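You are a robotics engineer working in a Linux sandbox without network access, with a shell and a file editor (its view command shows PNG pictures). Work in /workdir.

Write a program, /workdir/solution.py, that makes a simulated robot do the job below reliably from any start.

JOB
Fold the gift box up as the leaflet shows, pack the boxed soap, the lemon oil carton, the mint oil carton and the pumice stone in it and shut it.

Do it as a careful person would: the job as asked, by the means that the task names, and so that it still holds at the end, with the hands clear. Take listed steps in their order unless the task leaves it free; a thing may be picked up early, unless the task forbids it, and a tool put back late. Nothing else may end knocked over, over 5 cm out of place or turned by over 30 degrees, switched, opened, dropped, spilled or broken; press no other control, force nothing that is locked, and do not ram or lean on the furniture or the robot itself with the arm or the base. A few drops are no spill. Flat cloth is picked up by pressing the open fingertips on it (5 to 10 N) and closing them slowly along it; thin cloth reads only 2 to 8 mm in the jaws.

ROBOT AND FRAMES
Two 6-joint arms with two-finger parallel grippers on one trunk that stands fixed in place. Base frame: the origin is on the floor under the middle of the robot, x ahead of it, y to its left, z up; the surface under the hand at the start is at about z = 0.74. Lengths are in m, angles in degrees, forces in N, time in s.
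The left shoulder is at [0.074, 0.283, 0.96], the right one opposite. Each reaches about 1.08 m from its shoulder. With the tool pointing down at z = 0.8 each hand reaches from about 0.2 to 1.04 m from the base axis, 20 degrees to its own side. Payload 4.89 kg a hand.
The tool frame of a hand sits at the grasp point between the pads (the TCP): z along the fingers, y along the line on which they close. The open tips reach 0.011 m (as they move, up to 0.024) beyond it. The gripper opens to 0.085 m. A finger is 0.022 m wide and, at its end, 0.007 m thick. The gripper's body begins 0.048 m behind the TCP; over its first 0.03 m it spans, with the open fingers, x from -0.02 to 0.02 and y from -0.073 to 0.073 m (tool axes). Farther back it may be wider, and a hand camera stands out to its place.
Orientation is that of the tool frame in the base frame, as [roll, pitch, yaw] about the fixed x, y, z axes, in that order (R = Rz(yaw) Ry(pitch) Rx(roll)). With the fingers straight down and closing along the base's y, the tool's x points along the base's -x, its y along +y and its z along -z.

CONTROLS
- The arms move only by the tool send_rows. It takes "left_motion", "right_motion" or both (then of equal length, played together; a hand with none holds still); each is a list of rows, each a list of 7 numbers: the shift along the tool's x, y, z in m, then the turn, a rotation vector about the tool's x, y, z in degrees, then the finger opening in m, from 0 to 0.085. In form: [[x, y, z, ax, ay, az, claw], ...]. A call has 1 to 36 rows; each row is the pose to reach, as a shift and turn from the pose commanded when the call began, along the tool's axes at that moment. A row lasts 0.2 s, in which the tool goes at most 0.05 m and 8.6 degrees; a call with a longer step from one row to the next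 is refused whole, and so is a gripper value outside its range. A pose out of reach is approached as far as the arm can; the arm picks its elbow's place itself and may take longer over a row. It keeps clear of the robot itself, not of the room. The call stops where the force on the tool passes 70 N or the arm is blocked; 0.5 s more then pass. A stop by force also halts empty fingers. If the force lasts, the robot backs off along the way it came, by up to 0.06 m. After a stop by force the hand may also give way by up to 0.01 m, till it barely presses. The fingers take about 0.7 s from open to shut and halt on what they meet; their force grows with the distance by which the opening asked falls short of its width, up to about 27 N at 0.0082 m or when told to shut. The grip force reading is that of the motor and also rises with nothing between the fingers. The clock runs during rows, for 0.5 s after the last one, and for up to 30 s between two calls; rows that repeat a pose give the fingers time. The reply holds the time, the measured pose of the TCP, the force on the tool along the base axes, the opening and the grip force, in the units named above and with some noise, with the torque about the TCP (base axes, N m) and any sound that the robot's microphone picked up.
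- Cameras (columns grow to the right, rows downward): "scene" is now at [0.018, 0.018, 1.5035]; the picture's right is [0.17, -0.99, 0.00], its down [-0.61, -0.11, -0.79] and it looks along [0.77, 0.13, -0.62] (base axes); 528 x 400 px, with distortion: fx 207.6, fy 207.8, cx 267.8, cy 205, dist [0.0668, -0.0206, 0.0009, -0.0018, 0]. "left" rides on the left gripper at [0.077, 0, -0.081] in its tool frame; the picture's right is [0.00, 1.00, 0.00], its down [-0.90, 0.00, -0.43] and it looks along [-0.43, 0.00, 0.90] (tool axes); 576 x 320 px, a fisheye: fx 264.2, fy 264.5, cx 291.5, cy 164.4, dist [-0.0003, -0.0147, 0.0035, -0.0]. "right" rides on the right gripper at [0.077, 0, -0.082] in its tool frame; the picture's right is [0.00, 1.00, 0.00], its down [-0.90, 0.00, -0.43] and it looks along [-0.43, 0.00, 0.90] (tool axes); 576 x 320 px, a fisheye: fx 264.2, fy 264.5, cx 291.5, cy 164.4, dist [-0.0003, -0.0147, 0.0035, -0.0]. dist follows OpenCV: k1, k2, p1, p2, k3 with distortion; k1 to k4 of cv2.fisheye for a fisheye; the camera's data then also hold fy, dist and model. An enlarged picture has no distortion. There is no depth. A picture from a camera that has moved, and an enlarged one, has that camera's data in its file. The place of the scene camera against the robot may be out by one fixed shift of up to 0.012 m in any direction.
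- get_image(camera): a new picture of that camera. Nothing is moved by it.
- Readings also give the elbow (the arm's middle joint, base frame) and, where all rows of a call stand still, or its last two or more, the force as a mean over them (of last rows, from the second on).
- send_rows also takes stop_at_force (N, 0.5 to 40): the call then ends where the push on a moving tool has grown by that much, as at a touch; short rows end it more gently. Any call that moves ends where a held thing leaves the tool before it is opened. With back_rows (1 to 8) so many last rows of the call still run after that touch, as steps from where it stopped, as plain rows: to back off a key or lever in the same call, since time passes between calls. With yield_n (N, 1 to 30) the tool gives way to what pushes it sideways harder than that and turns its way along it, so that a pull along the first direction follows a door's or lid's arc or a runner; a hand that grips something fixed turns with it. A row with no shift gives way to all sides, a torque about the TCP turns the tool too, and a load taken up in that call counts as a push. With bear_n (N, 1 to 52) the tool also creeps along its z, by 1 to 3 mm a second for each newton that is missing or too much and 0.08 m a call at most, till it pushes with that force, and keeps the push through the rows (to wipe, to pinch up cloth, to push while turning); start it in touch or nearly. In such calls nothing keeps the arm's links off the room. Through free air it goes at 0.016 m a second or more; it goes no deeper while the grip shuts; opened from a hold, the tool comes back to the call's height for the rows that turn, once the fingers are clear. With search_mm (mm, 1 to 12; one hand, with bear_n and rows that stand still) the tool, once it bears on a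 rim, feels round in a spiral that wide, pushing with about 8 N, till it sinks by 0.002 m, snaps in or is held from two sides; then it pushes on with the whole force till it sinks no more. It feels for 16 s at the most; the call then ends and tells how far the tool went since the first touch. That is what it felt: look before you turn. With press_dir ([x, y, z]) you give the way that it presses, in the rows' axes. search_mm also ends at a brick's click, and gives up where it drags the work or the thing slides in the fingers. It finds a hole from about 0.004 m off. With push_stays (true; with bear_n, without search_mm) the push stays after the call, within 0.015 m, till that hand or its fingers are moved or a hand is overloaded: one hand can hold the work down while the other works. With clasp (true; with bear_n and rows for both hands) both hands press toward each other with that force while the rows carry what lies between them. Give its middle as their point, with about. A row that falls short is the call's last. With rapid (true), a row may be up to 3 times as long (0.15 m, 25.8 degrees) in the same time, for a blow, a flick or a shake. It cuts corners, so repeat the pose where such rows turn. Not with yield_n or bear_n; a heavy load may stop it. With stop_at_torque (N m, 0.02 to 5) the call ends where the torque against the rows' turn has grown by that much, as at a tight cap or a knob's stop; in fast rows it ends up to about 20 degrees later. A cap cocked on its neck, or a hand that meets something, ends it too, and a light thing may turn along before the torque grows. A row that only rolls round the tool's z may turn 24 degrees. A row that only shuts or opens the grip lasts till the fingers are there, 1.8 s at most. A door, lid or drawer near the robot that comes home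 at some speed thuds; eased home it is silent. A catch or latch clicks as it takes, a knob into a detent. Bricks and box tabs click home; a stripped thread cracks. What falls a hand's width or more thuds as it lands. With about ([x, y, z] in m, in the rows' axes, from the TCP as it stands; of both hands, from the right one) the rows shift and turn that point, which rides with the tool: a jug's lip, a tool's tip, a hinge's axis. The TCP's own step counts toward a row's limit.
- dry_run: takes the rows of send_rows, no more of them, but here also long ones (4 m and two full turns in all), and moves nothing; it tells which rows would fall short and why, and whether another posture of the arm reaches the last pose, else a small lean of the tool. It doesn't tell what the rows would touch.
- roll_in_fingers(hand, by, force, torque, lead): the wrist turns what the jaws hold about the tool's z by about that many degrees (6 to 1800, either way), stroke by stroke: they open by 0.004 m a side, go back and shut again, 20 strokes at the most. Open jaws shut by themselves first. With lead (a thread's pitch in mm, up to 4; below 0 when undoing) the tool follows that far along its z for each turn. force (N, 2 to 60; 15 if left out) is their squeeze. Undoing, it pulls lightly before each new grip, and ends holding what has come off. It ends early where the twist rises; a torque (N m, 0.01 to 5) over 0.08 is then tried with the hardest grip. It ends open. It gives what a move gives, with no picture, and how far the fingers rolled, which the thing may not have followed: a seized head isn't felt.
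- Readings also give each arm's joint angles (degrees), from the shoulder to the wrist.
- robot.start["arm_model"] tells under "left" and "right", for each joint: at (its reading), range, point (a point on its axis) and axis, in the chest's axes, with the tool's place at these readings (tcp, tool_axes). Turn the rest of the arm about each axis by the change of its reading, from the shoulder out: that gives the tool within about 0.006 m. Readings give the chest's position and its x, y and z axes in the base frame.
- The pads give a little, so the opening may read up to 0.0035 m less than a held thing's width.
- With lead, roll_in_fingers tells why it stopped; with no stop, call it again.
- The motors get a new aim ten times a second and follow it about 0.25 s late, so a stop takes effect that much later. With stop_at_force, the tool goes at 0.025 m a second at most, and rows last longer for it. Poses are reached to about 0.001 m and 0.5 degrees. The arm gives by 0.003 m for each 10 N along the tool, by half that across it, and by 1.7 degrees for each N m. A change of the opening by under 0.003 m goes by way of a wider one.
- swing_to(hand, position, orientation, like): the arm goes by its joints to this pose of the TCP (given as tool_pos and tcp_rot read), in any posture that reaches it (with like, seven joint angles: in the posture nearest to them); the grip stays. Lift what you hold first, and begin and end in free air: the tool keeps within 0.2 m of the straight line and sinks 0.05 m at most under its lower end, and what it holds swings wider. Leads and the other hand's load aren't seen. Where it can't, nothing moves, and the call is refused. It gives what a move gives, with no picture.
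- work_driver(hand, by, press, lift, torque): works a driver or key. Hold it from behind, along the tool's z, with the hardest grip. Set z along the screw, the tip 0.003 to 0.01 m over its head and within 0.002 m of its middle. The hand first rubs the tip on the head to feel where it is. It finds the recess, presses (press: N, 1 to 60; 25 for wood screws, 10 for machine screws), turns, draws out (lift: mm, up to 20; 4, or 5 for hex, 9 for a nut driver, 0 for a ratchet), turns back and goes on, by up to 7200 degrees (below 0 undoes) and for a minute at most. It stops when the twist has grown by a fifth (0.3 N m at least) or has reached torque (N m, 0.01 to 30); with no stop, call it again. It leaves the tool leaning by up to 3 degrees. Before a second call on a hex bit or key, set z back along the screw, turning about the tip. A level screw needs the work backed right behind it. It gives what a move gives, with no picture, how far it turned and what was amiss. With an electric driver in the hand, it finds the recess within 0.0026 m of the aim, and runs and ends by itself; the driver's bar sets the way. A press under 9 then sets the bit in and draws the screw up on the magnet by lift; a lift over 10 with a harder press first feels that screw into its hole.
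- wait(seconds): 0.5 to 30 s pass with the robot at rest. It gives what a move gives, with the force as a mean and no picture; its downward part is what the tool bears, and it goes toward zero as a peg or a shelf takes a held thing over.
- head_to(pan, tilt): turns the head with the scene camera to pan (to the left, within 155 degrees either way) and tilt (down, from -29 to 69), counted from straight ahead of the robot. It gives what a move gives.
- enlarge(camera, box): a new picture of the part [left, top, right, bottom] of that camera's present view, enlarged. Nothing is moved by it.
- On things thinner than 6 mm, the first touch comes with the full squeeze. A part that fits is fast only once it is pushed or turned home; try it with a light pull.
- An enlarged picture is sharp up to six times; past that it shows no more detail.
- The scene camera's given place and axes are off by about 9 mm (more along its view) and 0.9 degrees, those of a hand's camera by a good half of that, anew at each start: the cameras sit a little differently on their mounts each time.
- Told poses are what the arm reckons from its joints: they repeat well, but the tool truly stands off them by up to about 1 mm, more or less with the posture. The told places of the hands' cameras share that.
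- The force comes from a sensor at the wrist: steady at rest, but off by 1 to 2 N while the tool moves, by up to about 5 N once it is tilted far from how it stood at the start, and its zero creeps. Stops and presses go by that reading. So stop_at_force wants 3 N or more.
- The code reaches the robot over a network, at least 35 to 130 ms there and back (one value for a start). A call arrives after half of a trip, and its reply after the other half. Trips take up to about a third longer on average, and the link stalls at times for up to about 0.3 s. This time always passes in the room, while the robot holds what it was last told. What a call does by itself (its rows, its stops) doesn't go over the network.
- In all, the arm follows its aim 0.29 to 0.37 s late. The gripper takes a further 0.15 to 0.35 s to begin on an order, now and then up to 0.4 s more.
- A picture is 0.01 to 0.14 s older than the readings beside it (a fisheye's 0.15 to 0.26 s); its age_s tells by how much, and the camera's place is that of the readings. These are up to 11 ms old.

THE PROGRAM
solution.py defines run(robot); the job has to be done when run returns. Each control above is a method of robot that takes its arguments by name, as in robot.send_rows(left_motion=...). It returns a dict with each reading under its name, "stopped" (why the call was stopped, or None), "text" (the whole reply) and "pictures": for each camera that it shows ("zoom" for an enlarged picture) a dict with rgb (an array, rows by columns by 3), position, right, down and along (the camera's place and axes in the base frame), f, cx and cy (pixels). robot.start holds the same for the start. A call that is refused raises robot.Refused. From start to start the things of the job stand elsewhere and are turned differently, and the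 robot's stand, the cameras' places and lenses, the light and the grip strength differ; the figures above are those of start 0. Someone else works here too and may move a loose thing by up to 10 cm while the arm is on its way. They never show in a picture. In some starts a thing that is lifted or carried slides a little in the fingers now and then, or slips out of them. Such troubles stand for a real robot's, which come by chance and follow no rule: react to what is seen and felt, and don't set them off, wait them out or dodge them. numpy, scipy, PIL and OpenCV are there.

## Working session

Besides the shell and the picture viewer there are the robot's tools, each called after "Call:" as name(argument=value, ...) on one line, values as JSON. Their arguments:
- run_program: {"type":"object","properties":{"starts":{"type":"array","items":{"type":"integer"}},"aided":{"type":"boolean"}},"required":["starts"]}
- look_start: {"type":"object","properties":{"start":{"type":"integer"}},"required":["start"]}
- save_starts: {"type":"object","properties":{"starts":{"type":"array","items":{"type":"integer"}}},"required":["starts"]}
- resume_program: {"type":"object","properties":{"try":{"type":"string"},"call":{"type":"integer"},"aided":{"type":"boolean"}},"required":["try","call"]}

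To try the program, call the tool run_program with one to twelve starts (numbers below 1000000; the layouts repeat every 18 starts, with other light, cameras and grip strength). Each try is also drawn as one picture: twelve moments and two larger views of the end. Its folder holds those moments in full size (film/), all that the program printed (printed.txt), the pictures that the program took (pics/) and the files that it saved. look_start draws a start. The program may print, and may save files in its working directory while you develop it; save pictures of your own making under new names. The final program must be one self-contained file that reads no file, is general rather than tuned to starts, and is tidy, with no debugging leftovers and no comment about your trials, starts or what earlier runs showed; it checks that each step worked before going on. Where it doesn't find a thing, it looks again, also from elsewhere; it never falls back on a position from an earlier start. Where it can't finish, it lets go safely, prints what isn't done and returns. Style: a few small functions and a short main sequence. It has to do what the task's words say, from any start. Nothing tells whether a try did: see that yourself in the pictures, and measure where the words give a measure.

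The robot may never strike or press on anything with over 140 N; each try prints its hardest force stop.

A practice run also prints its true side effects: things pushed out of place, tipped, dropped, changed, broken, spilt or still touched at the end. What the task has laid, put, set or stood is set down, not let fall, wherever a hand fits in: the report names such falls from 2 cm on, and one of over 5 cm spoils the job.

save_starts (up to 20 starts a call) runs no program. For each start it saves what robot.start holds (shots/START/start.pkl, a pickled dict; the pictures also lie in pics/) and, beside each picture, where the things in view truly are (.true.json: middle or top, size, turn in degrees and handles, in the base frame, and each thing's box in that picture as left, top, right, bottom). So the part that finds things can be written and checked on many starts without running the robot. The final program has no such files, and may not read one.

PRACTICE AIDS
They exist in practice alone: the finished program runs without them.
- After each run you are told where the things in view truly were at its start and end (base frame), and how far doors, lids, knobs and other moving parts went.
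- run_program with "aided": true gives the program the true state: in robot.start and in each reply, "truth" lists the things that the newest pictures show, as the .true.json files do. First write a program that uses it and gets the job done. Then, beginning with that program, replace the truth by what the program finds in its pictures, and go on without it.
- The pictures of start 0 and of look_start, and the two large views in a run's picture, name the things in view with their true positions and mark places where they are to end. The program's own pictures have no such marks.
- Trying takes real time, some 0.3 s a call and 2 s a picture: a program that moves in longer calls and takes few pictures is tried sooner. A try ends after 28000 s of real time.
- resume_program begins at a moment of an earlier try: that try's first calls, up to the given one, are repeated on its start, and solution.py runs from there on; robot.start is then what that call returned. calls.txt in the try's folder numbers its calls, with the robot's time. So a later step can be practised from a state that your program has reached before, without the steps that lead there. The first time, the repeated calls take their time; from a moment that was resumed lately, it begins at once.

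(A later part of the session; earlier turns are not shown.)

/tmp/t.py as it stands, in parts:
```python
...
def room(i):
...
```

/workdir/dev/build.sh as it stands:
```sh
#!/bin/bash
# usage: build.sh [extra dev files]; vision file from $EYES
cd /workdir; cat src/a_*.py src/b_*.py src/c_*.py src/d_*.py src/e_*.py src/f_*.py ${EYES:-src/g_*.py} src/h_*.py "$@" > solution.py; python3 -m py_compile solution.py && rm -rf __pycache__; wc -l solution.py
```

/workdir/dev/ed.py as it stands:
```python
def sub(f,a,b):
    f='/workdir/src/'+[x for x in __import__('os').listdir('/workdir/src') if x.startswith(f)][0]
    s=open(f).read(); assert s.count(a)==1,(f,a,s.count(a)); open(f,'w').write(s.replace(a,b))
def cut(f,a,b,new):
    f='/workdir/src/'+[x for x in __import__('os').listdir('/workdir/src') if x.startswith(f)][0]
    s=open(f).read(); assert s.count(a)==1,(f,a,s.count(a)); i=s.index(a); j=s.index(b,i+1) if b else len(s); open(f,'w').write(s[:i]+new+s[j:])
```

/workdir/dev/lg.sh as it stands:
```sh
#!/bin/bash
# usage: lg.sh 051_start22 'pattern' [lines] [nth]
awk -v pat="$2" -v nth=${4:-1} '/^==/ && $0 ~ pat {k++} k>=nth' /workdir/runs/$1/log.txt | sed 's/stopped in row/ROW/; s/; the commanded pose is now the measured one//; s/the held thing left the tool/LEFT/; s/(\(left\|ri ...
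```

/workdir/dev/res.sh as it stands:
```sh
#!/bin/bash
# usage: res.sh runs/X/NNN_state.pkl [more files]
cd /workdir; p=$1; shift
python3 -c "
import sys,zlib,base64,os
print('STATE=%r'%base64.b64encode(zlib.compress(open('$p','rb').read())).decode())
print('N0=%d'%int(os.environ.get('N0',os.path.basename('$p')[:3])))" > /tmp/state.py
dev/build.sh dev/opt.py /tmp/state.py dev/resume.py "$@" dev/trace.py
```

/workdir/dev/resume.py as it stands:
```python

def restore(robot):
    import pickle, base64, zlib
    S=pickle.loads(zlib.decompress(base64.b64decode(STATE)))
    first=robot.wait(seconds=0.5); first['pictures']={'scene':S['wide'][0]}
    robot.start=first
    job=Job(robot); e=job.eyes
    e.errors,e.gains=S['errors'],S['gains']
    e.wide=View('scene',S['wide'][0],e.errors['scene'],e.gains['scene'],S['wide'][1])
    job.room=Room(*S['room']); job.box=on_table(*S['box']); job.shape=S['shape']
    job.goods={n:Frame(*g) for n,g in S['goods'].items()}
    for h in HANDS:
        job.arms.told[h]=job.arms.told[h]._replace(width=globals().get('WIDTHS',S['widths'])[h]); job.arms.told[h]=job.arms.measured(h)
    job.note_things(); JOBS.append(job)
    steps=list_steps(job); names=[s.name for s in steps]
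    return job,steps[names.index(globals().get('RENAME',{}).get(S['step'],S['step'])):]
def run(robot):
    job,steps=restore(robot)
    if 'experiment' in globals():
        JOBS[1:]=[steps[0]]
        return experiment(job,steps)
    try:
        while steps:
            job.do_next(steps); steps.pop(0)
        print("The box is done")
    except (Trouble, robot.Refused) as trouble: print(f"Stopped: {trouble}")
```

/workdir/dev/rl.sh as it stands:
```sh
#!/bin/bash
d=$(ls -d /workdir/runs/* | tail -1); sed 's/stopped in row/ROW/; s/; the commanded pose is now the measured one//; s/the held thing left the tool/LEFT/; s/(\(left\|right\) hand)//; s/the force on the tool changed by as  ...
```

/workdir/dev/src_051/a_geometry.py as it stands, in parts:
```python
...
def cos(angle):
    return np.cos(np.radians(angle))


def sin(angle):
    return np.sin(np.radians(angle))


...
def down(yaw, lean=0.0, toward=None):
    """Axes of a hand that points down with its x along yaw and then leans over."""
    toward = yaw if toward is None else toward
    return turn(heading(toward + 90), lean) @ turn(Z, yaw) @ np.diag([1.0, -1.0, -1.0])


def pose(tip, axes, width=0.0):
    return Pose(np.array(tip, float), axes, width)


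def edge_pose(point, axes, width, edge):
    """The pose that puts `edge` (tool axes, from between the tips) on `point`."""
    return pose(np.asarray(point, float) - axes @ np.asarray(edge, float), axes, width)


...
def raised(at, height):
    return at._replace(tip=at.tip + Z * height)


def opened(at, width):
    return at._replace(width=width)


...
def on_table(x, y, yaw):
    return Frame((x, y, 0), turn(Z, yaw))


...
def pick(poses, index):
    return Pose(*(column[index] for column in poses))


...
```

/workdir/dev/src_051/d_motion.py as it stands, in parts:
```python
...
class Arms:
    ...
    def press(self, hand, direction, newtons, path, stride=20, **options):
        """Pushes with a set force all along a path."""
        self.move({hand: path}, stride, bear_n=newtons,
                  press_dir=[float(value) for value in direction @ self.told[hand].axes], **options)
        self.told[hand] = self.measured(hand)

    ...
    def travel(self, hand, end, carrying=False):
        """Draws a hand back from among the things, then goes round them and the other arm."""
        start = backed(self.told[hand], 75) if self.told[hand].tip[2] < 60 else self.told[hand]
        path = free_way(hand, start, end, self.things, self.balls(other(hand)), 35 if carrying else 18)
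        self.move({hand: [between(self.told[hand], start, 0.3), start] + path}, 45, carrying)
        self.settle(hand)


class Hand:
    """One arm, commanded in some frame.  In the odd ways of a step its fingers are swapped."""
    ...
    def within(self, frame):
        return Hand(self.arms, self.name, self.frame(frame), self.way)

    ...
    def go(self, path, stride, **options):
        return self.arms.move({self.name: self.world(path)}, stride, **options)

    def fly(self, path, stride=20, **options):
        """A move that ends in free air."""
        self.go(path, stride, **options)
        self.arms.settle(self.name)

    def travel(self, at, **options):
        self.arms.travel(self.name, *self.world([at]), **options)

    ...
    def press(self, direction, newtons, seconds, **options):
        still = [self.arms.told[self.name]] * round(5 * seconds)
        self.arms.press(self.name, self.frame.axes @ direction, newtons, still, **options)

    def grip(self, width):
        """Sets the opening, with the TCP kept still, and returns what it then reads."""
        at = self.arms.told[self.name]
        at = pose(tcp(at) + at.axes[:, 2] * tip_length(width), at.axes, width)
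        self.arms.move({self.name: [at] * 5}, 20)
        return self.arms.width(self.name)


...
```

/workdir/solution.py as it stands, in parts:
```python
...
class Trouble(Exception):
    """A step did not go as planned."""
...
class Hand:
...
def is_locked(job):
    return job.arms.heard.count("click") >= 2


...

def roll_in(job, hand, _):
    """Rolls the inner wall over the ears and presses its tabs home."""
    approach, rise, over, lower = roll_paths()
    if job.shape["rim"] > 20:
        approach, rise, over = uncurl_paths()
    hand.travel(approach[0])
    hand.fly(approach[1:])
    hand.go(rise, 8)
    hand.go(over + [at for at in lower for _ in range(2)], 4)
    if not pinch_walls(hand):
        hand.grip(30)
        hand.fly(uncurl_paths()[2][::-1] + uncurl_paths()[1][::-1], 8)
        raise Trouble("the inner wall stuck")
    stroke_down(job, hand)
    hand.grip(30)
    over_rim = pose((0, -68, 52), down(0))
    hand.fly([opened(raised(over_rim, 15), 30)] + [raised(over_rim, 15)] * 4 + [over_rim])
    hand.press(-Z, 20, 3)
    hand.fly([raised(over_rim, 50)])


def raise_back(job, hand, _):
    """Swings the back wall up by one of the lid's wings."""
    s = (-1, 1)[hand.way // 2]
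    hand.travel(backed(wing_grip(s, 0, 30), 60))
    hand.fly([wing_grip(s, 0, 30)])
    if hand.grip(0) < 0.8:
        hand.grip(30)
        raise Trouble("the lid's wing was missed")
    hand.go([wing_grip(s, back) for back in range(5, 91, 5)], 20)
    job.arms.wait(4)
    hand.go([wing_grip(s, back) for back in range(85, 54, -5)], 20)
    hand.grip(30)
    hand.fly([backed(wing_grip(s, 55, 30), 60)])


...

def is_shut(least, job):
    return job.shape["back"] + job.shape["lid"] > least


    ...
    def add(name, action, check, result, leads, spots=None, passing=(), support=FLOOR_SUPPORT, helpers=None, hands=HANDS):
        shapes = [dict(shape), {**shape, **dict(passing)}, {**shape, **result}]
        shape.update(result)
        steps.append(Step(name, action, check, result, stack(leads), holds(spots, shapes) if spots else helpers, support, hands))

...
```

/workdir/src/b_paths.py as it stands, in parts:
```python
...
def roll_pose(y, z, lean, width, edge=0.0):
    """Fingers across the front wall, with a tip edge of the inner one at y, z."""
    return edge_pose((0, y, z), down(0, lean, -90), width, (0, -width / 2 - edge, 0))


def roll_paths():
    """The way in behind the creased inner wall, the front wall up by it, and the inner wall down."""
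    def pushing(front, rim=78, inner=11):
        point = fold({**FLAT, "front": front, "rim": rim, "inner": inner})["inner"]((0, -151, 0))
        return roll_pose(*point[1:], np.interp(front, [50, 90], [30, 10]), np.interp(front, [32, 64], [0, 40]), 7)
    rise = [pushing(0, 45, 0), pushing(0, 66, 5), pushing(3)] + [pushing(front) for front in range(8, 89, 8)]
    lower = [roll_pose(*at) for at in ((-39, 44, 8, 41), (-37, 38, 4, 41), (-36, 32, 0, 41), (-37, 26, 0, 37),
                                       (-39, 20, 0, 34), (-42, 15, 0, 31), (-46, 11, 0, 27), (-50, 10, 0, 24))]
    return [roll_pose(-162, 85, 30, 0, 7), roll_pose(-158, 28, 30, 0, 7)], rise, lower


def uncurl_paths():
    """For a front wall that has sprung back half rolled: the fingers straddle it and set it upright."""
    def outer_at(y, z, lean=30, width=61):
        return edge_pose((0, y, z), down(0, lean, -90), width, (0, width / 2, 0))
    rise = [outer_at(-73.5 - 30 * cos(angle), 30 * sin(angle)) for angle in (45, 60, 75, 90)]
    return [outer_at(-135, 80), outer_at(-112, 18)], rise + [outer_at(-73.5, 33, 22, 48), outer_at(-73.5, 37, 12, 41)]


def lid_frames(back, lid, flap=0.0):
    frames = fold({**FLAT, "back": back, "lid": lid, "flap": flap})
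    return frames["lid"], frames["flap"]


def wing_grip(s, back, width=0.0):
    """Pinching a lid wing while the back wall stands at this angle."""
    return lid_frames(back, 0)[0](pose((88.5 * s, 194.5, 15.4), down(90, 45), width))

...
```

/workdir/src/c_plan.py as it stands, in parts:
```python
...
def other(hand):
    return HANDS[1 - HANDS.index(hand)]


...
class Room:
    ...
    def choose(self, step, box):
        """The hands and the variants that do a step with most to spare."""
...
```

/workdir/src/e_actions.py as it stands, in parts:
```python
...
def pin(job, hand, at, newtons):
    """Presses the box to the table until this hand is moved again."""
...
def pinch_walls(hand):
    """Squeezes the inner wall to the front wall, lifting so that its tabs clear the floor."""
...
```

```bash
cd /workdir; cp dev/src_051/c_plan.py /tmp/c051.py; diff /tmp/c051.py src/c_plan.py; cp /tmp/c051.py src/c_plan.py; python3 - <<'E'
exec(open('/workdir/dev/ed.py').read())
old=open('dev/src_051/f_steps.py').read(); open('/tmp/f_new.py','w').write(open('src/f_steps.py').read())
open('src/f_steps.py','w').write(old)
cut('b','def roll_paths():','def lid_frames(','''def roll_paths():
    """The way in behind the slanting front wall, the wall up and over, and the inner wall down."""
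    rise = [roll_pose(-73.1 - 80 * cos(angle), 1.4 + 80 * sin(angle), 30, 40, 7)
            for angle in (28, 35, 45, 55, 65, 75, 85, 92)]
    over = [roll_pose(-71.6 + np.interp(angle, [45, 80], [2, -2]) + 39 * sin(angle) - 1.4 * cos(angle),
                      44.4 + 39 * cos(angle) + 1.4 * sin(angle), np.interp(angle, [15, 80], [30, 10]), 40, 7)
            for angle in (15, 30, 45, 60, 70)]
    lower = [roll_pose(*at) for at in ((-39, 44, 8, 41), (-37, 38, 4, 41), (-36, 32, 0, 41), (-37, 26, 0, 37),
                                       (-39, 20, 0, 34), (-42, 15, 0, 31), (-46, 11, 0, 27), (-50, 10, 0, 24))]
    return [roll_pose(-168, 85, 30, 40, 7), roll_pose(-165, 38, 30, 40, 7)], rise, over, lower


def rim_paths():
    """The outer finger up over the rim, and down again outside the front wall."""
    return ([roll_pose(-42, 56, 0, 41)] * 2 + [roll_pose(-42, 55, 0, 20.4)] * 4,
            [roll_pose(-42, 50, -6, 20.4)] * 2 + [roll_pose(-41, 50, -3, 44)] * 4 + [roll_pose(-40, 47, 8, 44)])


def uncurl_paths():
    """For a front wall that has sprung back half rolled: the fingers straddle it and set it upright."""
    def outer_at(y, z, lean=30, width=61):
        return edge_pose((0, y, z), down(0, lean, -90), width, (0, width / 2, 0))
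    rise = [outer_at(-73.5 - 30 * cos(angle), 30 * sin(angle)) for angle in (45, 60, 75, 90)]
    return [outer_at(-135, 80), outer_at(-112, 18)], rise, [outer_at(-73.5, 33, 22, 48), outer_at(-73.5, 37, 12, 41)]


''')
E
diff /tmp/f_new.py src/f_steps.py | grep '^[<>]' | cut -c1-150
cat > dev/x_roll.py <<'E'
WIDTHS={'left':85,'right':85}
def experiment(job,steps):
    step=steps[0]; choice=job.room.choose(step,job.box)
    hand=Hand(job.arms,choice.hand,job.box,choice.lead); helper=Hand(job.arms,other(choice.hand),job.box)
    pin(job,helper,pick(step.helpers,(choice.helper,0)),22)
    hand=hand.within(on_table(0,DY,0))
    approach,rise,over,lower=roll_paths(); up,off=rim_paths()
    hand.travel(approach[0]); hand.fly(approach[1:]); hand.go(rise,8)
    hand.go(over,4); hand.go(up[:2],4); hand.go(up[2:],4)
    hand.press(-Z,16,2)
    hand.go(off[:2],4); hand.go(off[2:6],4); hand.go(off[6:],4)
    for i in range(0,8,2): hand.go([at for at in lower[i:i+2] for _ in range(2)],4)
    pinch_walls(hand); hand.grip(30)
    over_rim = pose((0, -68, 52), down(0))
    hand.fly([opened(raised(over_rim, 15), 30)] + [raised(over_rim, 15)] * 4 + [over_rim]); hand.press(-Z, 20, 3)
DY=0
BOXLOG=1
E
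dev/res.sh runs/051_start31/141_state.pkl dev/x_roll.py
```

```text
39c39
< def holds(spots, shapes):
---
> def holds(spots, leans, shapes):
42c42
<              for lean in (28, 14, 42) for spot in spots for toward in range(0, 360, 30)]
---
>              for lean in leans for spot in spots for toward in range(0, 360, 30)]
< ON_FLOOR = partial(holds, [(x, y, CARD) for x in (0, -35, 35) for y in (0, 32, -25)], (28, 14, 42))
< ON_FRONT = partial(holds, [(x, -86, CARD) for x in (0, -14, 14)], (50, 58, 42))
< ON_LID = partial(holds, [(x, y, CARD) for x, y in ((0, 180), (-30, 180), (30, 180), (0, 205), (0, 155))], (28, 14, 42))
> FLOOR_SPOTS = [(x, y, CARD) for x in (0, -35, 35) for y in (0, 32, -25)]
> LID_SPOTS = [(x, y, CARD) for x, y in ((0, 180), (-30, 180), (30, 180), (0, 205), (0, 155))]
< def is_locked(job):
<     return job.arms.heard.count("click") >= 2
< 
< 
<     def add(name, action, check, result, leads, pins=None, passing=(), support=FLOOR_SUPPORT, helpers=None, hands=HANDS):
>     def add(name, action, check, result, leads, spots=None, passing=(), support=FLOOR_SUPPORT, helpers=None, hands=HANDS):
<         steps.append(Step(name, action, check, result, stack(leads), pins(shapes) if pins else helpers, support, hands))
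>         steps.append(Step(name, action, check, result, stack(leads), holds(spots, shapes) if spots else helpers, support, hands))
<     def add_crease(name, length, top, newtons, rest, least, pins=ON_FLOOR, support=FLOOR_SUPPORT):
>     def add_crease(name, length, top, newtons, rest, least, spots=FLOOR_SPOTS, support=FLOOR_SUPPORT):
<             both_ways([panel_frame(name)(at) for at in keys]), pins, {name: top}, support)
>             both_ways([panel_frame(name)(at) for at in keys]), spots, {name: top}, support)
<             both_ways([*approach, push[-1], bend[3], bend[-1]]), ON_FLOOR, {name: 150})
<     add_crease("rim", 49, 125, 0, 60, 42, ON_FRONT)
<     approach, rise, lower = roll_paths()
<     add("raise the front wall and roll it in", roll_in, is_locked,
>             both_ways([*approach, push[-1], bend[3], bend[-1]]), FLOOR_SPOTS, {name: 150})
>     add_crease("front", 92, 92, 0, 45, 30)
>     approach, rise, over, lower = roll_paths()
>     add("roll the inner wall in", roll_in, is_locked,
<         both_ways([approach[0], rise[0], rise[-1], lower[2], lower[-1]]), ON_FLOOR, {"front": 90, "rim": 80})
>         both_ways([approach[0], rise[-1], over[-1], lower[2], lower[-1]]), FLOOR_SPOTS, {"front": 90, "rim": 80})
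<         add_crease(f"{side} wing", 35, 140, 8, 84, 72, ON_LID, LID_SUPPORT)
<     add_crease("flap", 34.5, 105, 0, 50, 35, ON_LID, LID_SUPPORT)
>         add_crease(f"{side} wing", 35, 140, 8, 84, 72, LID_SPOTS, LID_SUPPORT)
>     add_crease("flap", 34.5, 105, 0, 50, 35, LID_SPOTS, LID_SUPPORT)
<         both_ways(swings[0]) + both_ways(swings[1]), ON_FLOOR, {"back": 90})
>         both_ways(swings[0]) + both_ways(swings[1]), FLOOR_SPOTS, {"back": 90})
1831 solution.py
```

Call:
resume_program(try="051_start31", call=141, aided=true)

```text
start 31: the program ran to its end; ended at 397 s after 1 calls; force stops 0; side effects: none; picture: runs/057_start31/film.png
truly, at the start (base frame, m): gift box middle [0.739, 0.205, 0.741], turned -79.0 degrees; boxed soap middle [0.951, -0.003, 0.762], turned -88.0 degrees; gift box inside top [0.74, 0.205, 0.743], turned -79.0 degrees; lemon oil carton middle [0.837, 0.001, 0.764], turned -8.0 degrees; mint oil carton middle [0.833, -0.094, 0.764], turned 3.0 degrees; pumice stone middle [0.948, -0.113, 0.76], turned -12.0 degrees; gift box left side middle [0.717, 0.316, 0.741], turned to 0.0 degrees (shut 90.0, open 0.0); gift box left front ear middle [0.624, 0.298, 0.741], turned to -0.0 degrees (shut 90.0, open 0.0); gift box left back ear middle [0.808, 0.333, 0.741], turned to 0.0 degrees (shut 90.0, open 0.0); gift box front wall middle [0.647, 0.187, 0.741], turned to -0.0 degrees (shut 90.0, open 0.0); gift box wall top middle [0.623, 0.183, 0.741], turned to -0.0 degrees (shut 90.0, open 0.0); gift box back wall middle [0.83, 0.222, 0.741], turned to -0.0 degrees (shut 90.0, open 0.0); gift box inner wall middle [0.599, 0.178, 0.741], turned to -0.0 degrees (shut 90.0, open 0.0); gift box left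 lid wing middle [0.9, 0.341, 0.741], turned to 0.0 degrees (shut 90.0, open 0.0); gift box lid middle [0.917, 0.239, 0.741], turned to -0.0 degrees (shut 90.0, open 0.0); gift box right side middle [0.76, 0.094, 0.741], turned to 0.0 degrees (shut 90.0, open 0.0)
truly, at the end (base frame, m): gift box middle [0.676, 0.202, 0.741], turned -74.0 degrees; boxed soap middle [0.951, -0.003, 0.762], turned -88.0 degrees; gift box inside top [0.678, 0.203, 0.743], turned -74.0 degrees; lemon oil carton middle [0.837, 0.001, 0.764], turned -8.0 degrees; mint oil carton middle [0.833, -0.094, 0.764], turned 3.0 degrees; pumice stone middle [0.948, -0.113, 0.76], turned -12.0 degrees; goods board middle [0.89, -0.051, 0.744], turned -92.0 degrees; gift box right side middle [0.702, 0.111, 0.763], turned to 82.0 degrees (shut 90.0, open 0.0); gift box left front ear middle [0.59, 0.248, 0.766], turned to 85.1 degrees (shut 90.0, open 0.0); gift box right front ear middle [0.626, 0.118, 0.767], turned to 84.7 degrees (shut 90.0, open 0.0); gift box left side middle [0.651, 0.293, 0.763], turned to 83.0 degrees (shut 90.0, open 0.0); gift box right back ear middle [0.763, 0.153, 0.766], turned to 84.6 degrees (shut 90.0, open 0.0); gift box inner wall middle [0.556, 0.169, 0.788], turned to 1.3 degrees (shut 90.0, open 0.0); gift box wall top middle [0.573, 0.174, 0.772], turned to 1.2 degrees (shut 90.0, open 0.0); gift box left back ear middle [0.726, 0.289, 0.766], turned to 83.0 degrees (shut 90.0, open 0.0); gift box front wall middle [0.592, 0.179, 0.756], turned to 40.6 degrees (shut 90.0, open 0.0)
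truly, parts that move: gift box left side turns from 90 (shut) to 0 (open) degrees: 0 at the start, 0 to 83 on the way, 83 at the end; gift box left front ear turns from 90 (shut) to 0 (open) degrees: -0 at the start, -0 to 85.1 on the way, 85.1 at the end; gift box left back ear turns from 90 (shut) to 0 (open) degrees: 0 at the start, 0 to 83 on the way, 83 at the end; gift box front wall turns from 90 (shut) to 0 (open) degrees: -0 at the start, -0 to 40.6 on the way, 40.6 at the end; gift box wall top turns from 90 (shut) to 0 (open) degrees: -0 at the start, -0 to 1.2 on the way, 1.2 at the end; gift box back wall turns from 90 (shut) to 0 (open) degrees: -0 at the start, -0 to -0 on the way, -0 at the end; gift box inner wall turns from 90 (shut) to 0 (open) degrees: -0 at the start, -0 to 1.3 on the way, 1.3 at the end; gift box left lid wing turns from 90 (shut) to 0 (open) degrees: 0 at the start, 0 to 0 on the way, 0 at the end
ne 1722, in run
    job,steps=restore(robot)
              ~~~~~~~^^^^^^^
  File "solution.py", line 1719, in restore
    steps=list_steps(job); names=[s.name for s in steps]
  File "solution.py", line 1124, in list_steps
    add("roll the inner wall in", roll_in, is_locked,
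                                           ^^^^^^^^^
NameError: name 'is_locked' is not defined. Did you mean: 'is_packed'?

last: None real 2
```

```bash
cd /workdir; dev/rl.sh 4 170
```

```text
    ~~^^^^^^^^^^^^^^
  File "solution.py", line 1722, in run
    job,steps=restore(robot)
         ~~~~~~~^^^^^^^
  File "solution.py", line 1719, in restore
    steps=list_steps(job); names=[s.name for s in steps]
  File "solution.py", line 1124, in list_steps
    add("roll the inner wall in", roll_in, is_locked,
                                      ^^^^^^^^^
NameError: name 'is_locked' is not defined. Did you mean: 'is_packed'?
```

```bash
cd /workdir; python3 - <<'E'
exec(open('/workdir/dev/ed.py').read())
sub('f','def is_shut(','''def is_locked(job):
    return job.arms.heard.count("click") >= 2


def is_shut(''')
cut('e','def roll_in(','def raise_back(','''def roll_in(job, hand, _):
    """Rolls the inner wall over the ears and presses its tabs home."""
    approach, rise, over, lower = roll_paths()
    curled = job.shape["inner"] > 30
    if curled:
        approach, rise, over = uncurl_paths()
    hand.travel(approach[0])
    hand.fly(approach[1:])
    hand.go(rise, 8)
    hand.go(over, 4)
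    if not curled:
        onto_rim, off_rim = rim_paths()
        hand.go(onto_rim, 4)
        hand.press(-Z, 16, 2)
        hand.go(off_rim, 4)
    hand.go([at for at in lower for _ in range(2)], 4)
    if not pinch_walls(hand):
        hand.grip(30)
        hand.fly(uncurl_paths()[2][::-1] + uncurl_paths()[1][::-1], 8)
        raise Trouble("the inner wall stuck")
    hand.grip(30)
    over_rim = pose((0, -68, 52), down(0))
    hand.fly([opened(raised(over_rim, 15), 30)] + [raised(over_rim, 15)] * 4 + [over_rim])
    hand.press(-Z, 20, 3)
    hand.fly([raised(over_rim, 50)])


''')
E
python3 -m pyflakes --version; cat > dev/names.py <<'E'
import ast,builtins,sys,symtable
src=open('/workdir/solution.py').read(); top=symtable.symtable(src,'s','exec')
defined={s.get_name() for s in top.get_symbols() if s.is_assigned() or s.is_imported() or s.is_namespace()}|set(dir(builtins))|{'P','JOBS','STATE','experiment','T'}
used=set()
def walk(t):
    for s in t.get_symbols():
        if s.is_global() and s.is_referenced():
            used.add(s.get_name())
            if s.get_name() not in defined: print('UNDEFINED',s.get_name(),t.get_name())
    for c in t.get_children(): walk(c)
walk(top)
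if len(sys.argv)>1: print('unused',sorted(defined-used-set(dir(builtins))))
E
sed -i 's/&& rm -rf __pycache__;/\&\& rm -rf __pycache__; python3 dev\/names.py;/' dev/build.sh; dev/res.sh runs/051_start31/141_state.pkl dev/x_roll.py
```

```text
1842 solution.py
python3.13: No module named pyflakes
```

Call:
resume_program(try="051_start31", call=141, aided=true)

```text
start 31: the program ran to its end; ended at 462 s after 28 calls; force stops 0; side effects: bath box is still touched; bath box roll is still touched; picture: runs/058_start31/film.png
truly, at the start (base frame, m): gift box middle [0.739, 0.205, 0.741], turned -79.0 degrees; boxed soap middle [0.951, -0.003, 0.762], turned -88.0 degrees; gift box inside top [0.74, 0.205, 0.743], turned -79.0 degrees; lemon oil carton middle [0.837, 0.001, 0.764], turned -8.0 degrees; mint oil carton middle [0.833, -0.094, 0.764], turned 3.0 degrees; pumice stone middle [0.948, -0.113, 0.76], turned -12.0 degrees; gift box left side middle [0.717, 0.316, 0.741], turned to 0.0 degrees (shut 90.0, open 0.0); gift box left front ear middle [0.624, 0.298, 0.741], turned to -0.0 degrees (shut 90.0, open 0.0); gift box left back ear middle [0.808, 0.333, 0.741], turned to 0.0 degrees (shut 90.0, open 0.0); gift box front wall middle [0.647, 0.187, 0.741], turned to -0.0 degrees (shut 90.0, open 0.0); gift box wall top middle [0.623, 0.183, 0.741], turned to -0.0 degrees (shut 90.0, open 0.0); gift box back wall middle [0.83, 0.222, 0.741], turned to -0.0 degrees (shut 90.0, open 0.0); gift box inner wall middle [0.599, 0.178, 0.741], turned to -0.0 degrees (shut 90.0, open 0.0); gift box left lid wing middle [0.9, 0.341, 0.741], turned to 0.0 degrees (shut 90.0, open 0.0); gift box lid middle [0.917, 0.239, 0.741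], turned to -0.0 degrees (shut 90.0, open 0.0); gift box right side middle [0.76, 0.094, 0.741], turned to 0.0 degrees (shut 90.0, open 0.0)
truly, at the end (base frame, m): gift box middle [0.679, 0.202, 0.741], turned -74.0 degrees; boxed soap middle [0.951, -0.003, 0.762], turned -88.0 degrees; gift box inside top [0.68, 0.203, 0.743], turned -74.0 degrees; lemon oil carton middle [0.837, 0.001, 0.764], turned -8.0 degrees; mint oil carton middle [0.833, -0.094, 0.764], turned 3.0 degrees; pumice stone middle [0.948, -0.113, 0.76], turned -12.0 degrees; gift box wall top middle [0.614, 0.184, 0.785], turned to 84.9 degrees (shut 90.0, open 0.0); gift box inner wall middle [0.617, 0.185, 0.764], turned to 94.1 degrees (shut 90.0, open 0.0); gift box front wall middle [0.61, 0.183, 0.763], turned to 90.6 degrees (shut 90.0, open 0.0); gift box back wall middle [0.769, 0.227, 0.741], turned to 0.2 degrees (shut 90.0, open 0.0); gift box left back ear middle [0.729, 0.287, 0.763], turned to 82.9 degrees (shut 90.0, open 0.0); gift box right back ear middle [0.765, 0.156, 0.763], turned to 84.6 degrees (shut 90.0, open 0.0); gift box left front ear middle [0.596, 0.247, 0.763], turned to 90.9 degrees (shut 90.0, open 0.0); gift box right front ear middle [0.631, 0.122, 0.763], turned to 90.9 degrees (shut 90.0, open 0.0); gift box left side middle [0.654, 0.291, 0.763], turned to 88.9 degrees (shut 90.0, open 0.0); gift box right side middle [0.703, 0.114, 0.763], turned to 88.9 degrees (shut 90.0, open 0.0)
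truly, parts that move: gift box left side turns from 90 (shut) to 0 (open) degrees: 0 at the start, 0 to 90.2 on the way, 88.9 at the end; gift box left front ear turns from 90 (shut) to 0 (open) degrees: -0 at the start, -0 to 106.9 on the way, 90.9 at the end; gift box left back ear turns from 90 (shut) to 0 (open) degrees: 0 at the start, 0 to 83 on the way, 82.9 at the end; gift box front wall turns from 90 (shut) to 0 (open) degrees: -0 at the start, -0 to 92.3 on the way, 90.6 at the end; gift box wall top turns from 90 (shut) to 0 (open) degrees: -0 at the start, -0 to 98 on the way, 84.9 at the end; gift box back wall turns from 90 (shut) to 0 (open) degrees: -0 at the start, -0 to 0.9 on the way, 0.2 at the end; gift box inner wall turns from 90 (shut) to 0 (open) degrees: -0 at the start, -0 to 109.4 on the way, 94.1 at the end; gift box left lid wing turns from 90 (shut) to 0 (open) degrees: 0 at the start, 0 to 0 on the way, 0 at the end
last: None real 137
```

```bash
cd /workdir; dev/rl.sh 4 170
```

```text
#146 408s n5 l 3.6 24.1 9.8 w0.0 F -1.0 -2.6 15.8   fro=41 rim=1 ls=83 rs=82 box -0.7 -2.8 0.0
#147 412s n14 r -0.0 -197.8 82.9 w41.2 F -0.7 -1.4 -0.7   fro=41 rim=1 inn=1 ls=83 rs=82 box -0.4 -1.8 0.0
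#148 413s n3 r -0.2 -188.3 24.2 w41.2 F -1.5 -0.8 -0.4   fro=41 rim=1 inn=1 ls=83 rs=82 box -0.4 -1.8 0.0
#149 418s n17 r -0.9 -94.0 67.8 w40.7 F -1.1 -3.0 -1.7   fro=89 rim=5 inn=4 ls=82 rs=82 box -0.4 -1.8 0.0
#150 421s n13 r -0.7 -62.3 55.9 w41.6 F -0.6 -2.4 3.7   fro=92 rim=49 inn=13 ls=82 rs=81 box -0.4 -1.8 0.0
#151 422s n3 r -0.7 -61.6 58.4 w41.6 F -0.8 -1.4 3.6   fro=92 rim=54 inn=12 ls=82 rs=81 box -0.4 -1.8 0.0
#152 424s n6 r -0.9 -52.0 58.7 w21.6 F 0.2 -1.6 2.8   fro=92 rim=56 inn=10 ls=82 rs=82 box -0.4 -1.8 0.0
#153 428s n10 r -1.1 -51.1 46.4 w20.4 F 0.4 -1.2 11.0   fro=91 rim=78 inn=9 ls=87 rs=87 box -0.4 -1.8 0.0
#154 429s n3 r -0.6 -52.2 45.5 w20.0 F -3.0 -0.3 5.0   fro=91 rim=82 inn=9 ls=88 rs=88 box -0.4 -1.8 0.0
#155 431s n7 r 0.6 -63.4 43.0 w44.4 F -0.5 0.3 3.8   fro=91 rim=84 inn=9 ls=88 rs=88 box -0.4 -1.8 0.0
#156 433s n2 r 0.6 -61.9 38.3 w44.4 F 0.2 -0.7 4.0   fro=91 rim=86 inn=11 ls=89 rs=89 box -0.4 -1.8 0.0
#157 435s n5 r 0.5 -57.1 31.6 w41.2 F -1.7 1.9 3.8   fro=89 rim=98 inn=14 ls=90 rs=90 box -0.4 -1.8 0.0
#158 438s n6 r 0.2 -55.1 20.3 w38.8 F -0.4 1.8 3.0   fro=90 rim=98 inn=30 ls=90 rs=90 box -0.4 -1.8 0.0
#159 440s n6 r 0.6 -58.3 11.9 w44.8 F 0.1 0.9 2.3 ROW 6 : LEFT  fro=90 rim=96 inn=38 ls=90 rs=90 box -0.4 -1.8 0.0
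#160 441s n1 r 0.1 -59.0 11.8 w30.4 F 0.3 -2.5 -4.9   fro=89 rim=96 inn=50 ls=90 rs=90 box -1.4 -1.5 0.0
#161 444s n5 r -0.6 -61.8 12.3 w24.8 F 0.6 -0.5 -0.1 ROW 5 : LEFT  fro=89 rim=96 inn=58 ls=90 rs=90 box -1.1 -0.6 0.0
#162 445s n1 r -0.6 -61.8 11.5 w24.8 F 0.2 -1.7 2.4   fro=89 rim=97 inn=58 ls=90 rs=90 box -1.1 -0.6 0.0
#163 446s n4 r -0.3 -64.0 11.6 w20.4 F -0.1 -4.8 2.1   fro=89 rim=87 inn=74 ls=89 rs=89 box -1.1 -0.6 0.0
#164 449s n4 r 0.1 -65.5 12.3 w16.0 F -1.1 -2.3 -3.2   fro=89 rim=75 inn=94 ls=88 rs=88 box -0.1 -0.8 1.0
#165 451s n4 r 0.1 -67.8 13.7 w9.2 F 0.6 -4.7 -6.3   fro=90 rim=71 inn=109 ls=88 rs=88 box 0.1 0.1 1.0
#166 453s n6 r 0.2 -68.3 11.9 w9.2 F 1.0 -3.9 7.2   fro=90 rim=71 inn=109 ls=88 rs=88 box 0.1 0.1 0.0
#167 456s n5 r 0.7 -68.0 11.8 w30.4 F -0.1 -0.7 -0.6   fro=90 rim=76 inn=103 ls=88 rs=88 box 0.1 0.1 0.0
#168 459s n8 r 0.1 -68.1 52.9 w0.0 F -0.1 -0.2 0.0   fro=90 rim=77 inn=102 ls=88 rs=88 box 0.1 0.1 0.0
#169 462s n15 r 0.4 -66.1 45.0 w0.0 F 2.4 -1.9 17.0  click, click fro=91 rim=85 inn=94 ls=89 rs=89 box 0.1 0.1 0.0
```

```bash
cd /workdir; ls dev | head -60; ls start0 start0/pics; dev/lg.sh 051_start22 'pack the boxed soap' 45
```

```text
build.sh
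cam.py
ed.py
geo.py
goods_eval.py
lay.py
leaf.png
lg.sh
lib0.py
lib1.py
m1.py
m2.py
m3.py
m_close_ok.py
mont.png
mont.py
names.py
o.png
o014.png
o019.png
o023.png
o028.png
ops1.py
ops2.py
ops3.py
ops4.py
opt.py
res.sh
resume.py
rl.sh
sheet.py
src_051
sum.sh
trace.py
truth_eyes.py
v.py
x_cont.py
x_roll.py
start0:
pics

start0/pics:
000_left.json
000_left.png
000_right.json
000_right.png
000_scene.json
000_scene.png
== #278 real 1609 cpu 89 pack the boxed soap 8 right 0 
#279 759s n36 r 307.3 -365.0 112.4 w75.2 F -1.9 -0.8 -0.4   
#280 761s n4 r 327.6 -373.0 92.1 w71.5 F -1.5 -0.6 -0.4   
  good boxed soap right True [0.62 0.7 ] err 0.7 -1.8 1.0 z 9.0
#282 763s n3 r 327.0 -374.5 57.4 w71.5 F -2.0 -0.9 0.2   
#283 765s n6 r 327.4 -374.5 21.2 w71.5 F -1.4 -0.6 0.3   
#284 767s n5 r 327.3 -374.5 21.4 w46.0 F -1.5 -0.8 0.6   
#285 769s n4 r 329.3 -371.3 74.3 w34.5 F -1.7 -1.1 -0.2   
#286 770s n36 r 329.4 -371.2 74.2 w34.5 F -2.1 -1.2 -0.2 ROW 1 : LEFT  
!! pack the boxed soap: ROW 1 : LEFT
#288 772s n3 l -206.0 245.6 270.0 w85.3 F -0.7 0.6 -0.2   
#289 781s n36 r 154.1 -291.2 244.2 w82.0 F -0.3 -0.5 0.8   
#290 783s n3 r 139.6 -287.5 268.5 w85.3 F -0.7 -1.1 -0.2   
  look #293 at 653.0 207.3 -0.4 err 0.0 2.3 0.6 fit 0.94 fro=87/89 rim=85/85 inn=93/94 bac=39/38 fla=51/49 ls=90/89 lfe=84/nan lbe=84/84 lw=87/88 rs=88/nan rfe=84/90 rbe=
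== #293 real 1659 cpu 90 pack the boxed soap 8 right 0 
TOO MANY FAILS
```

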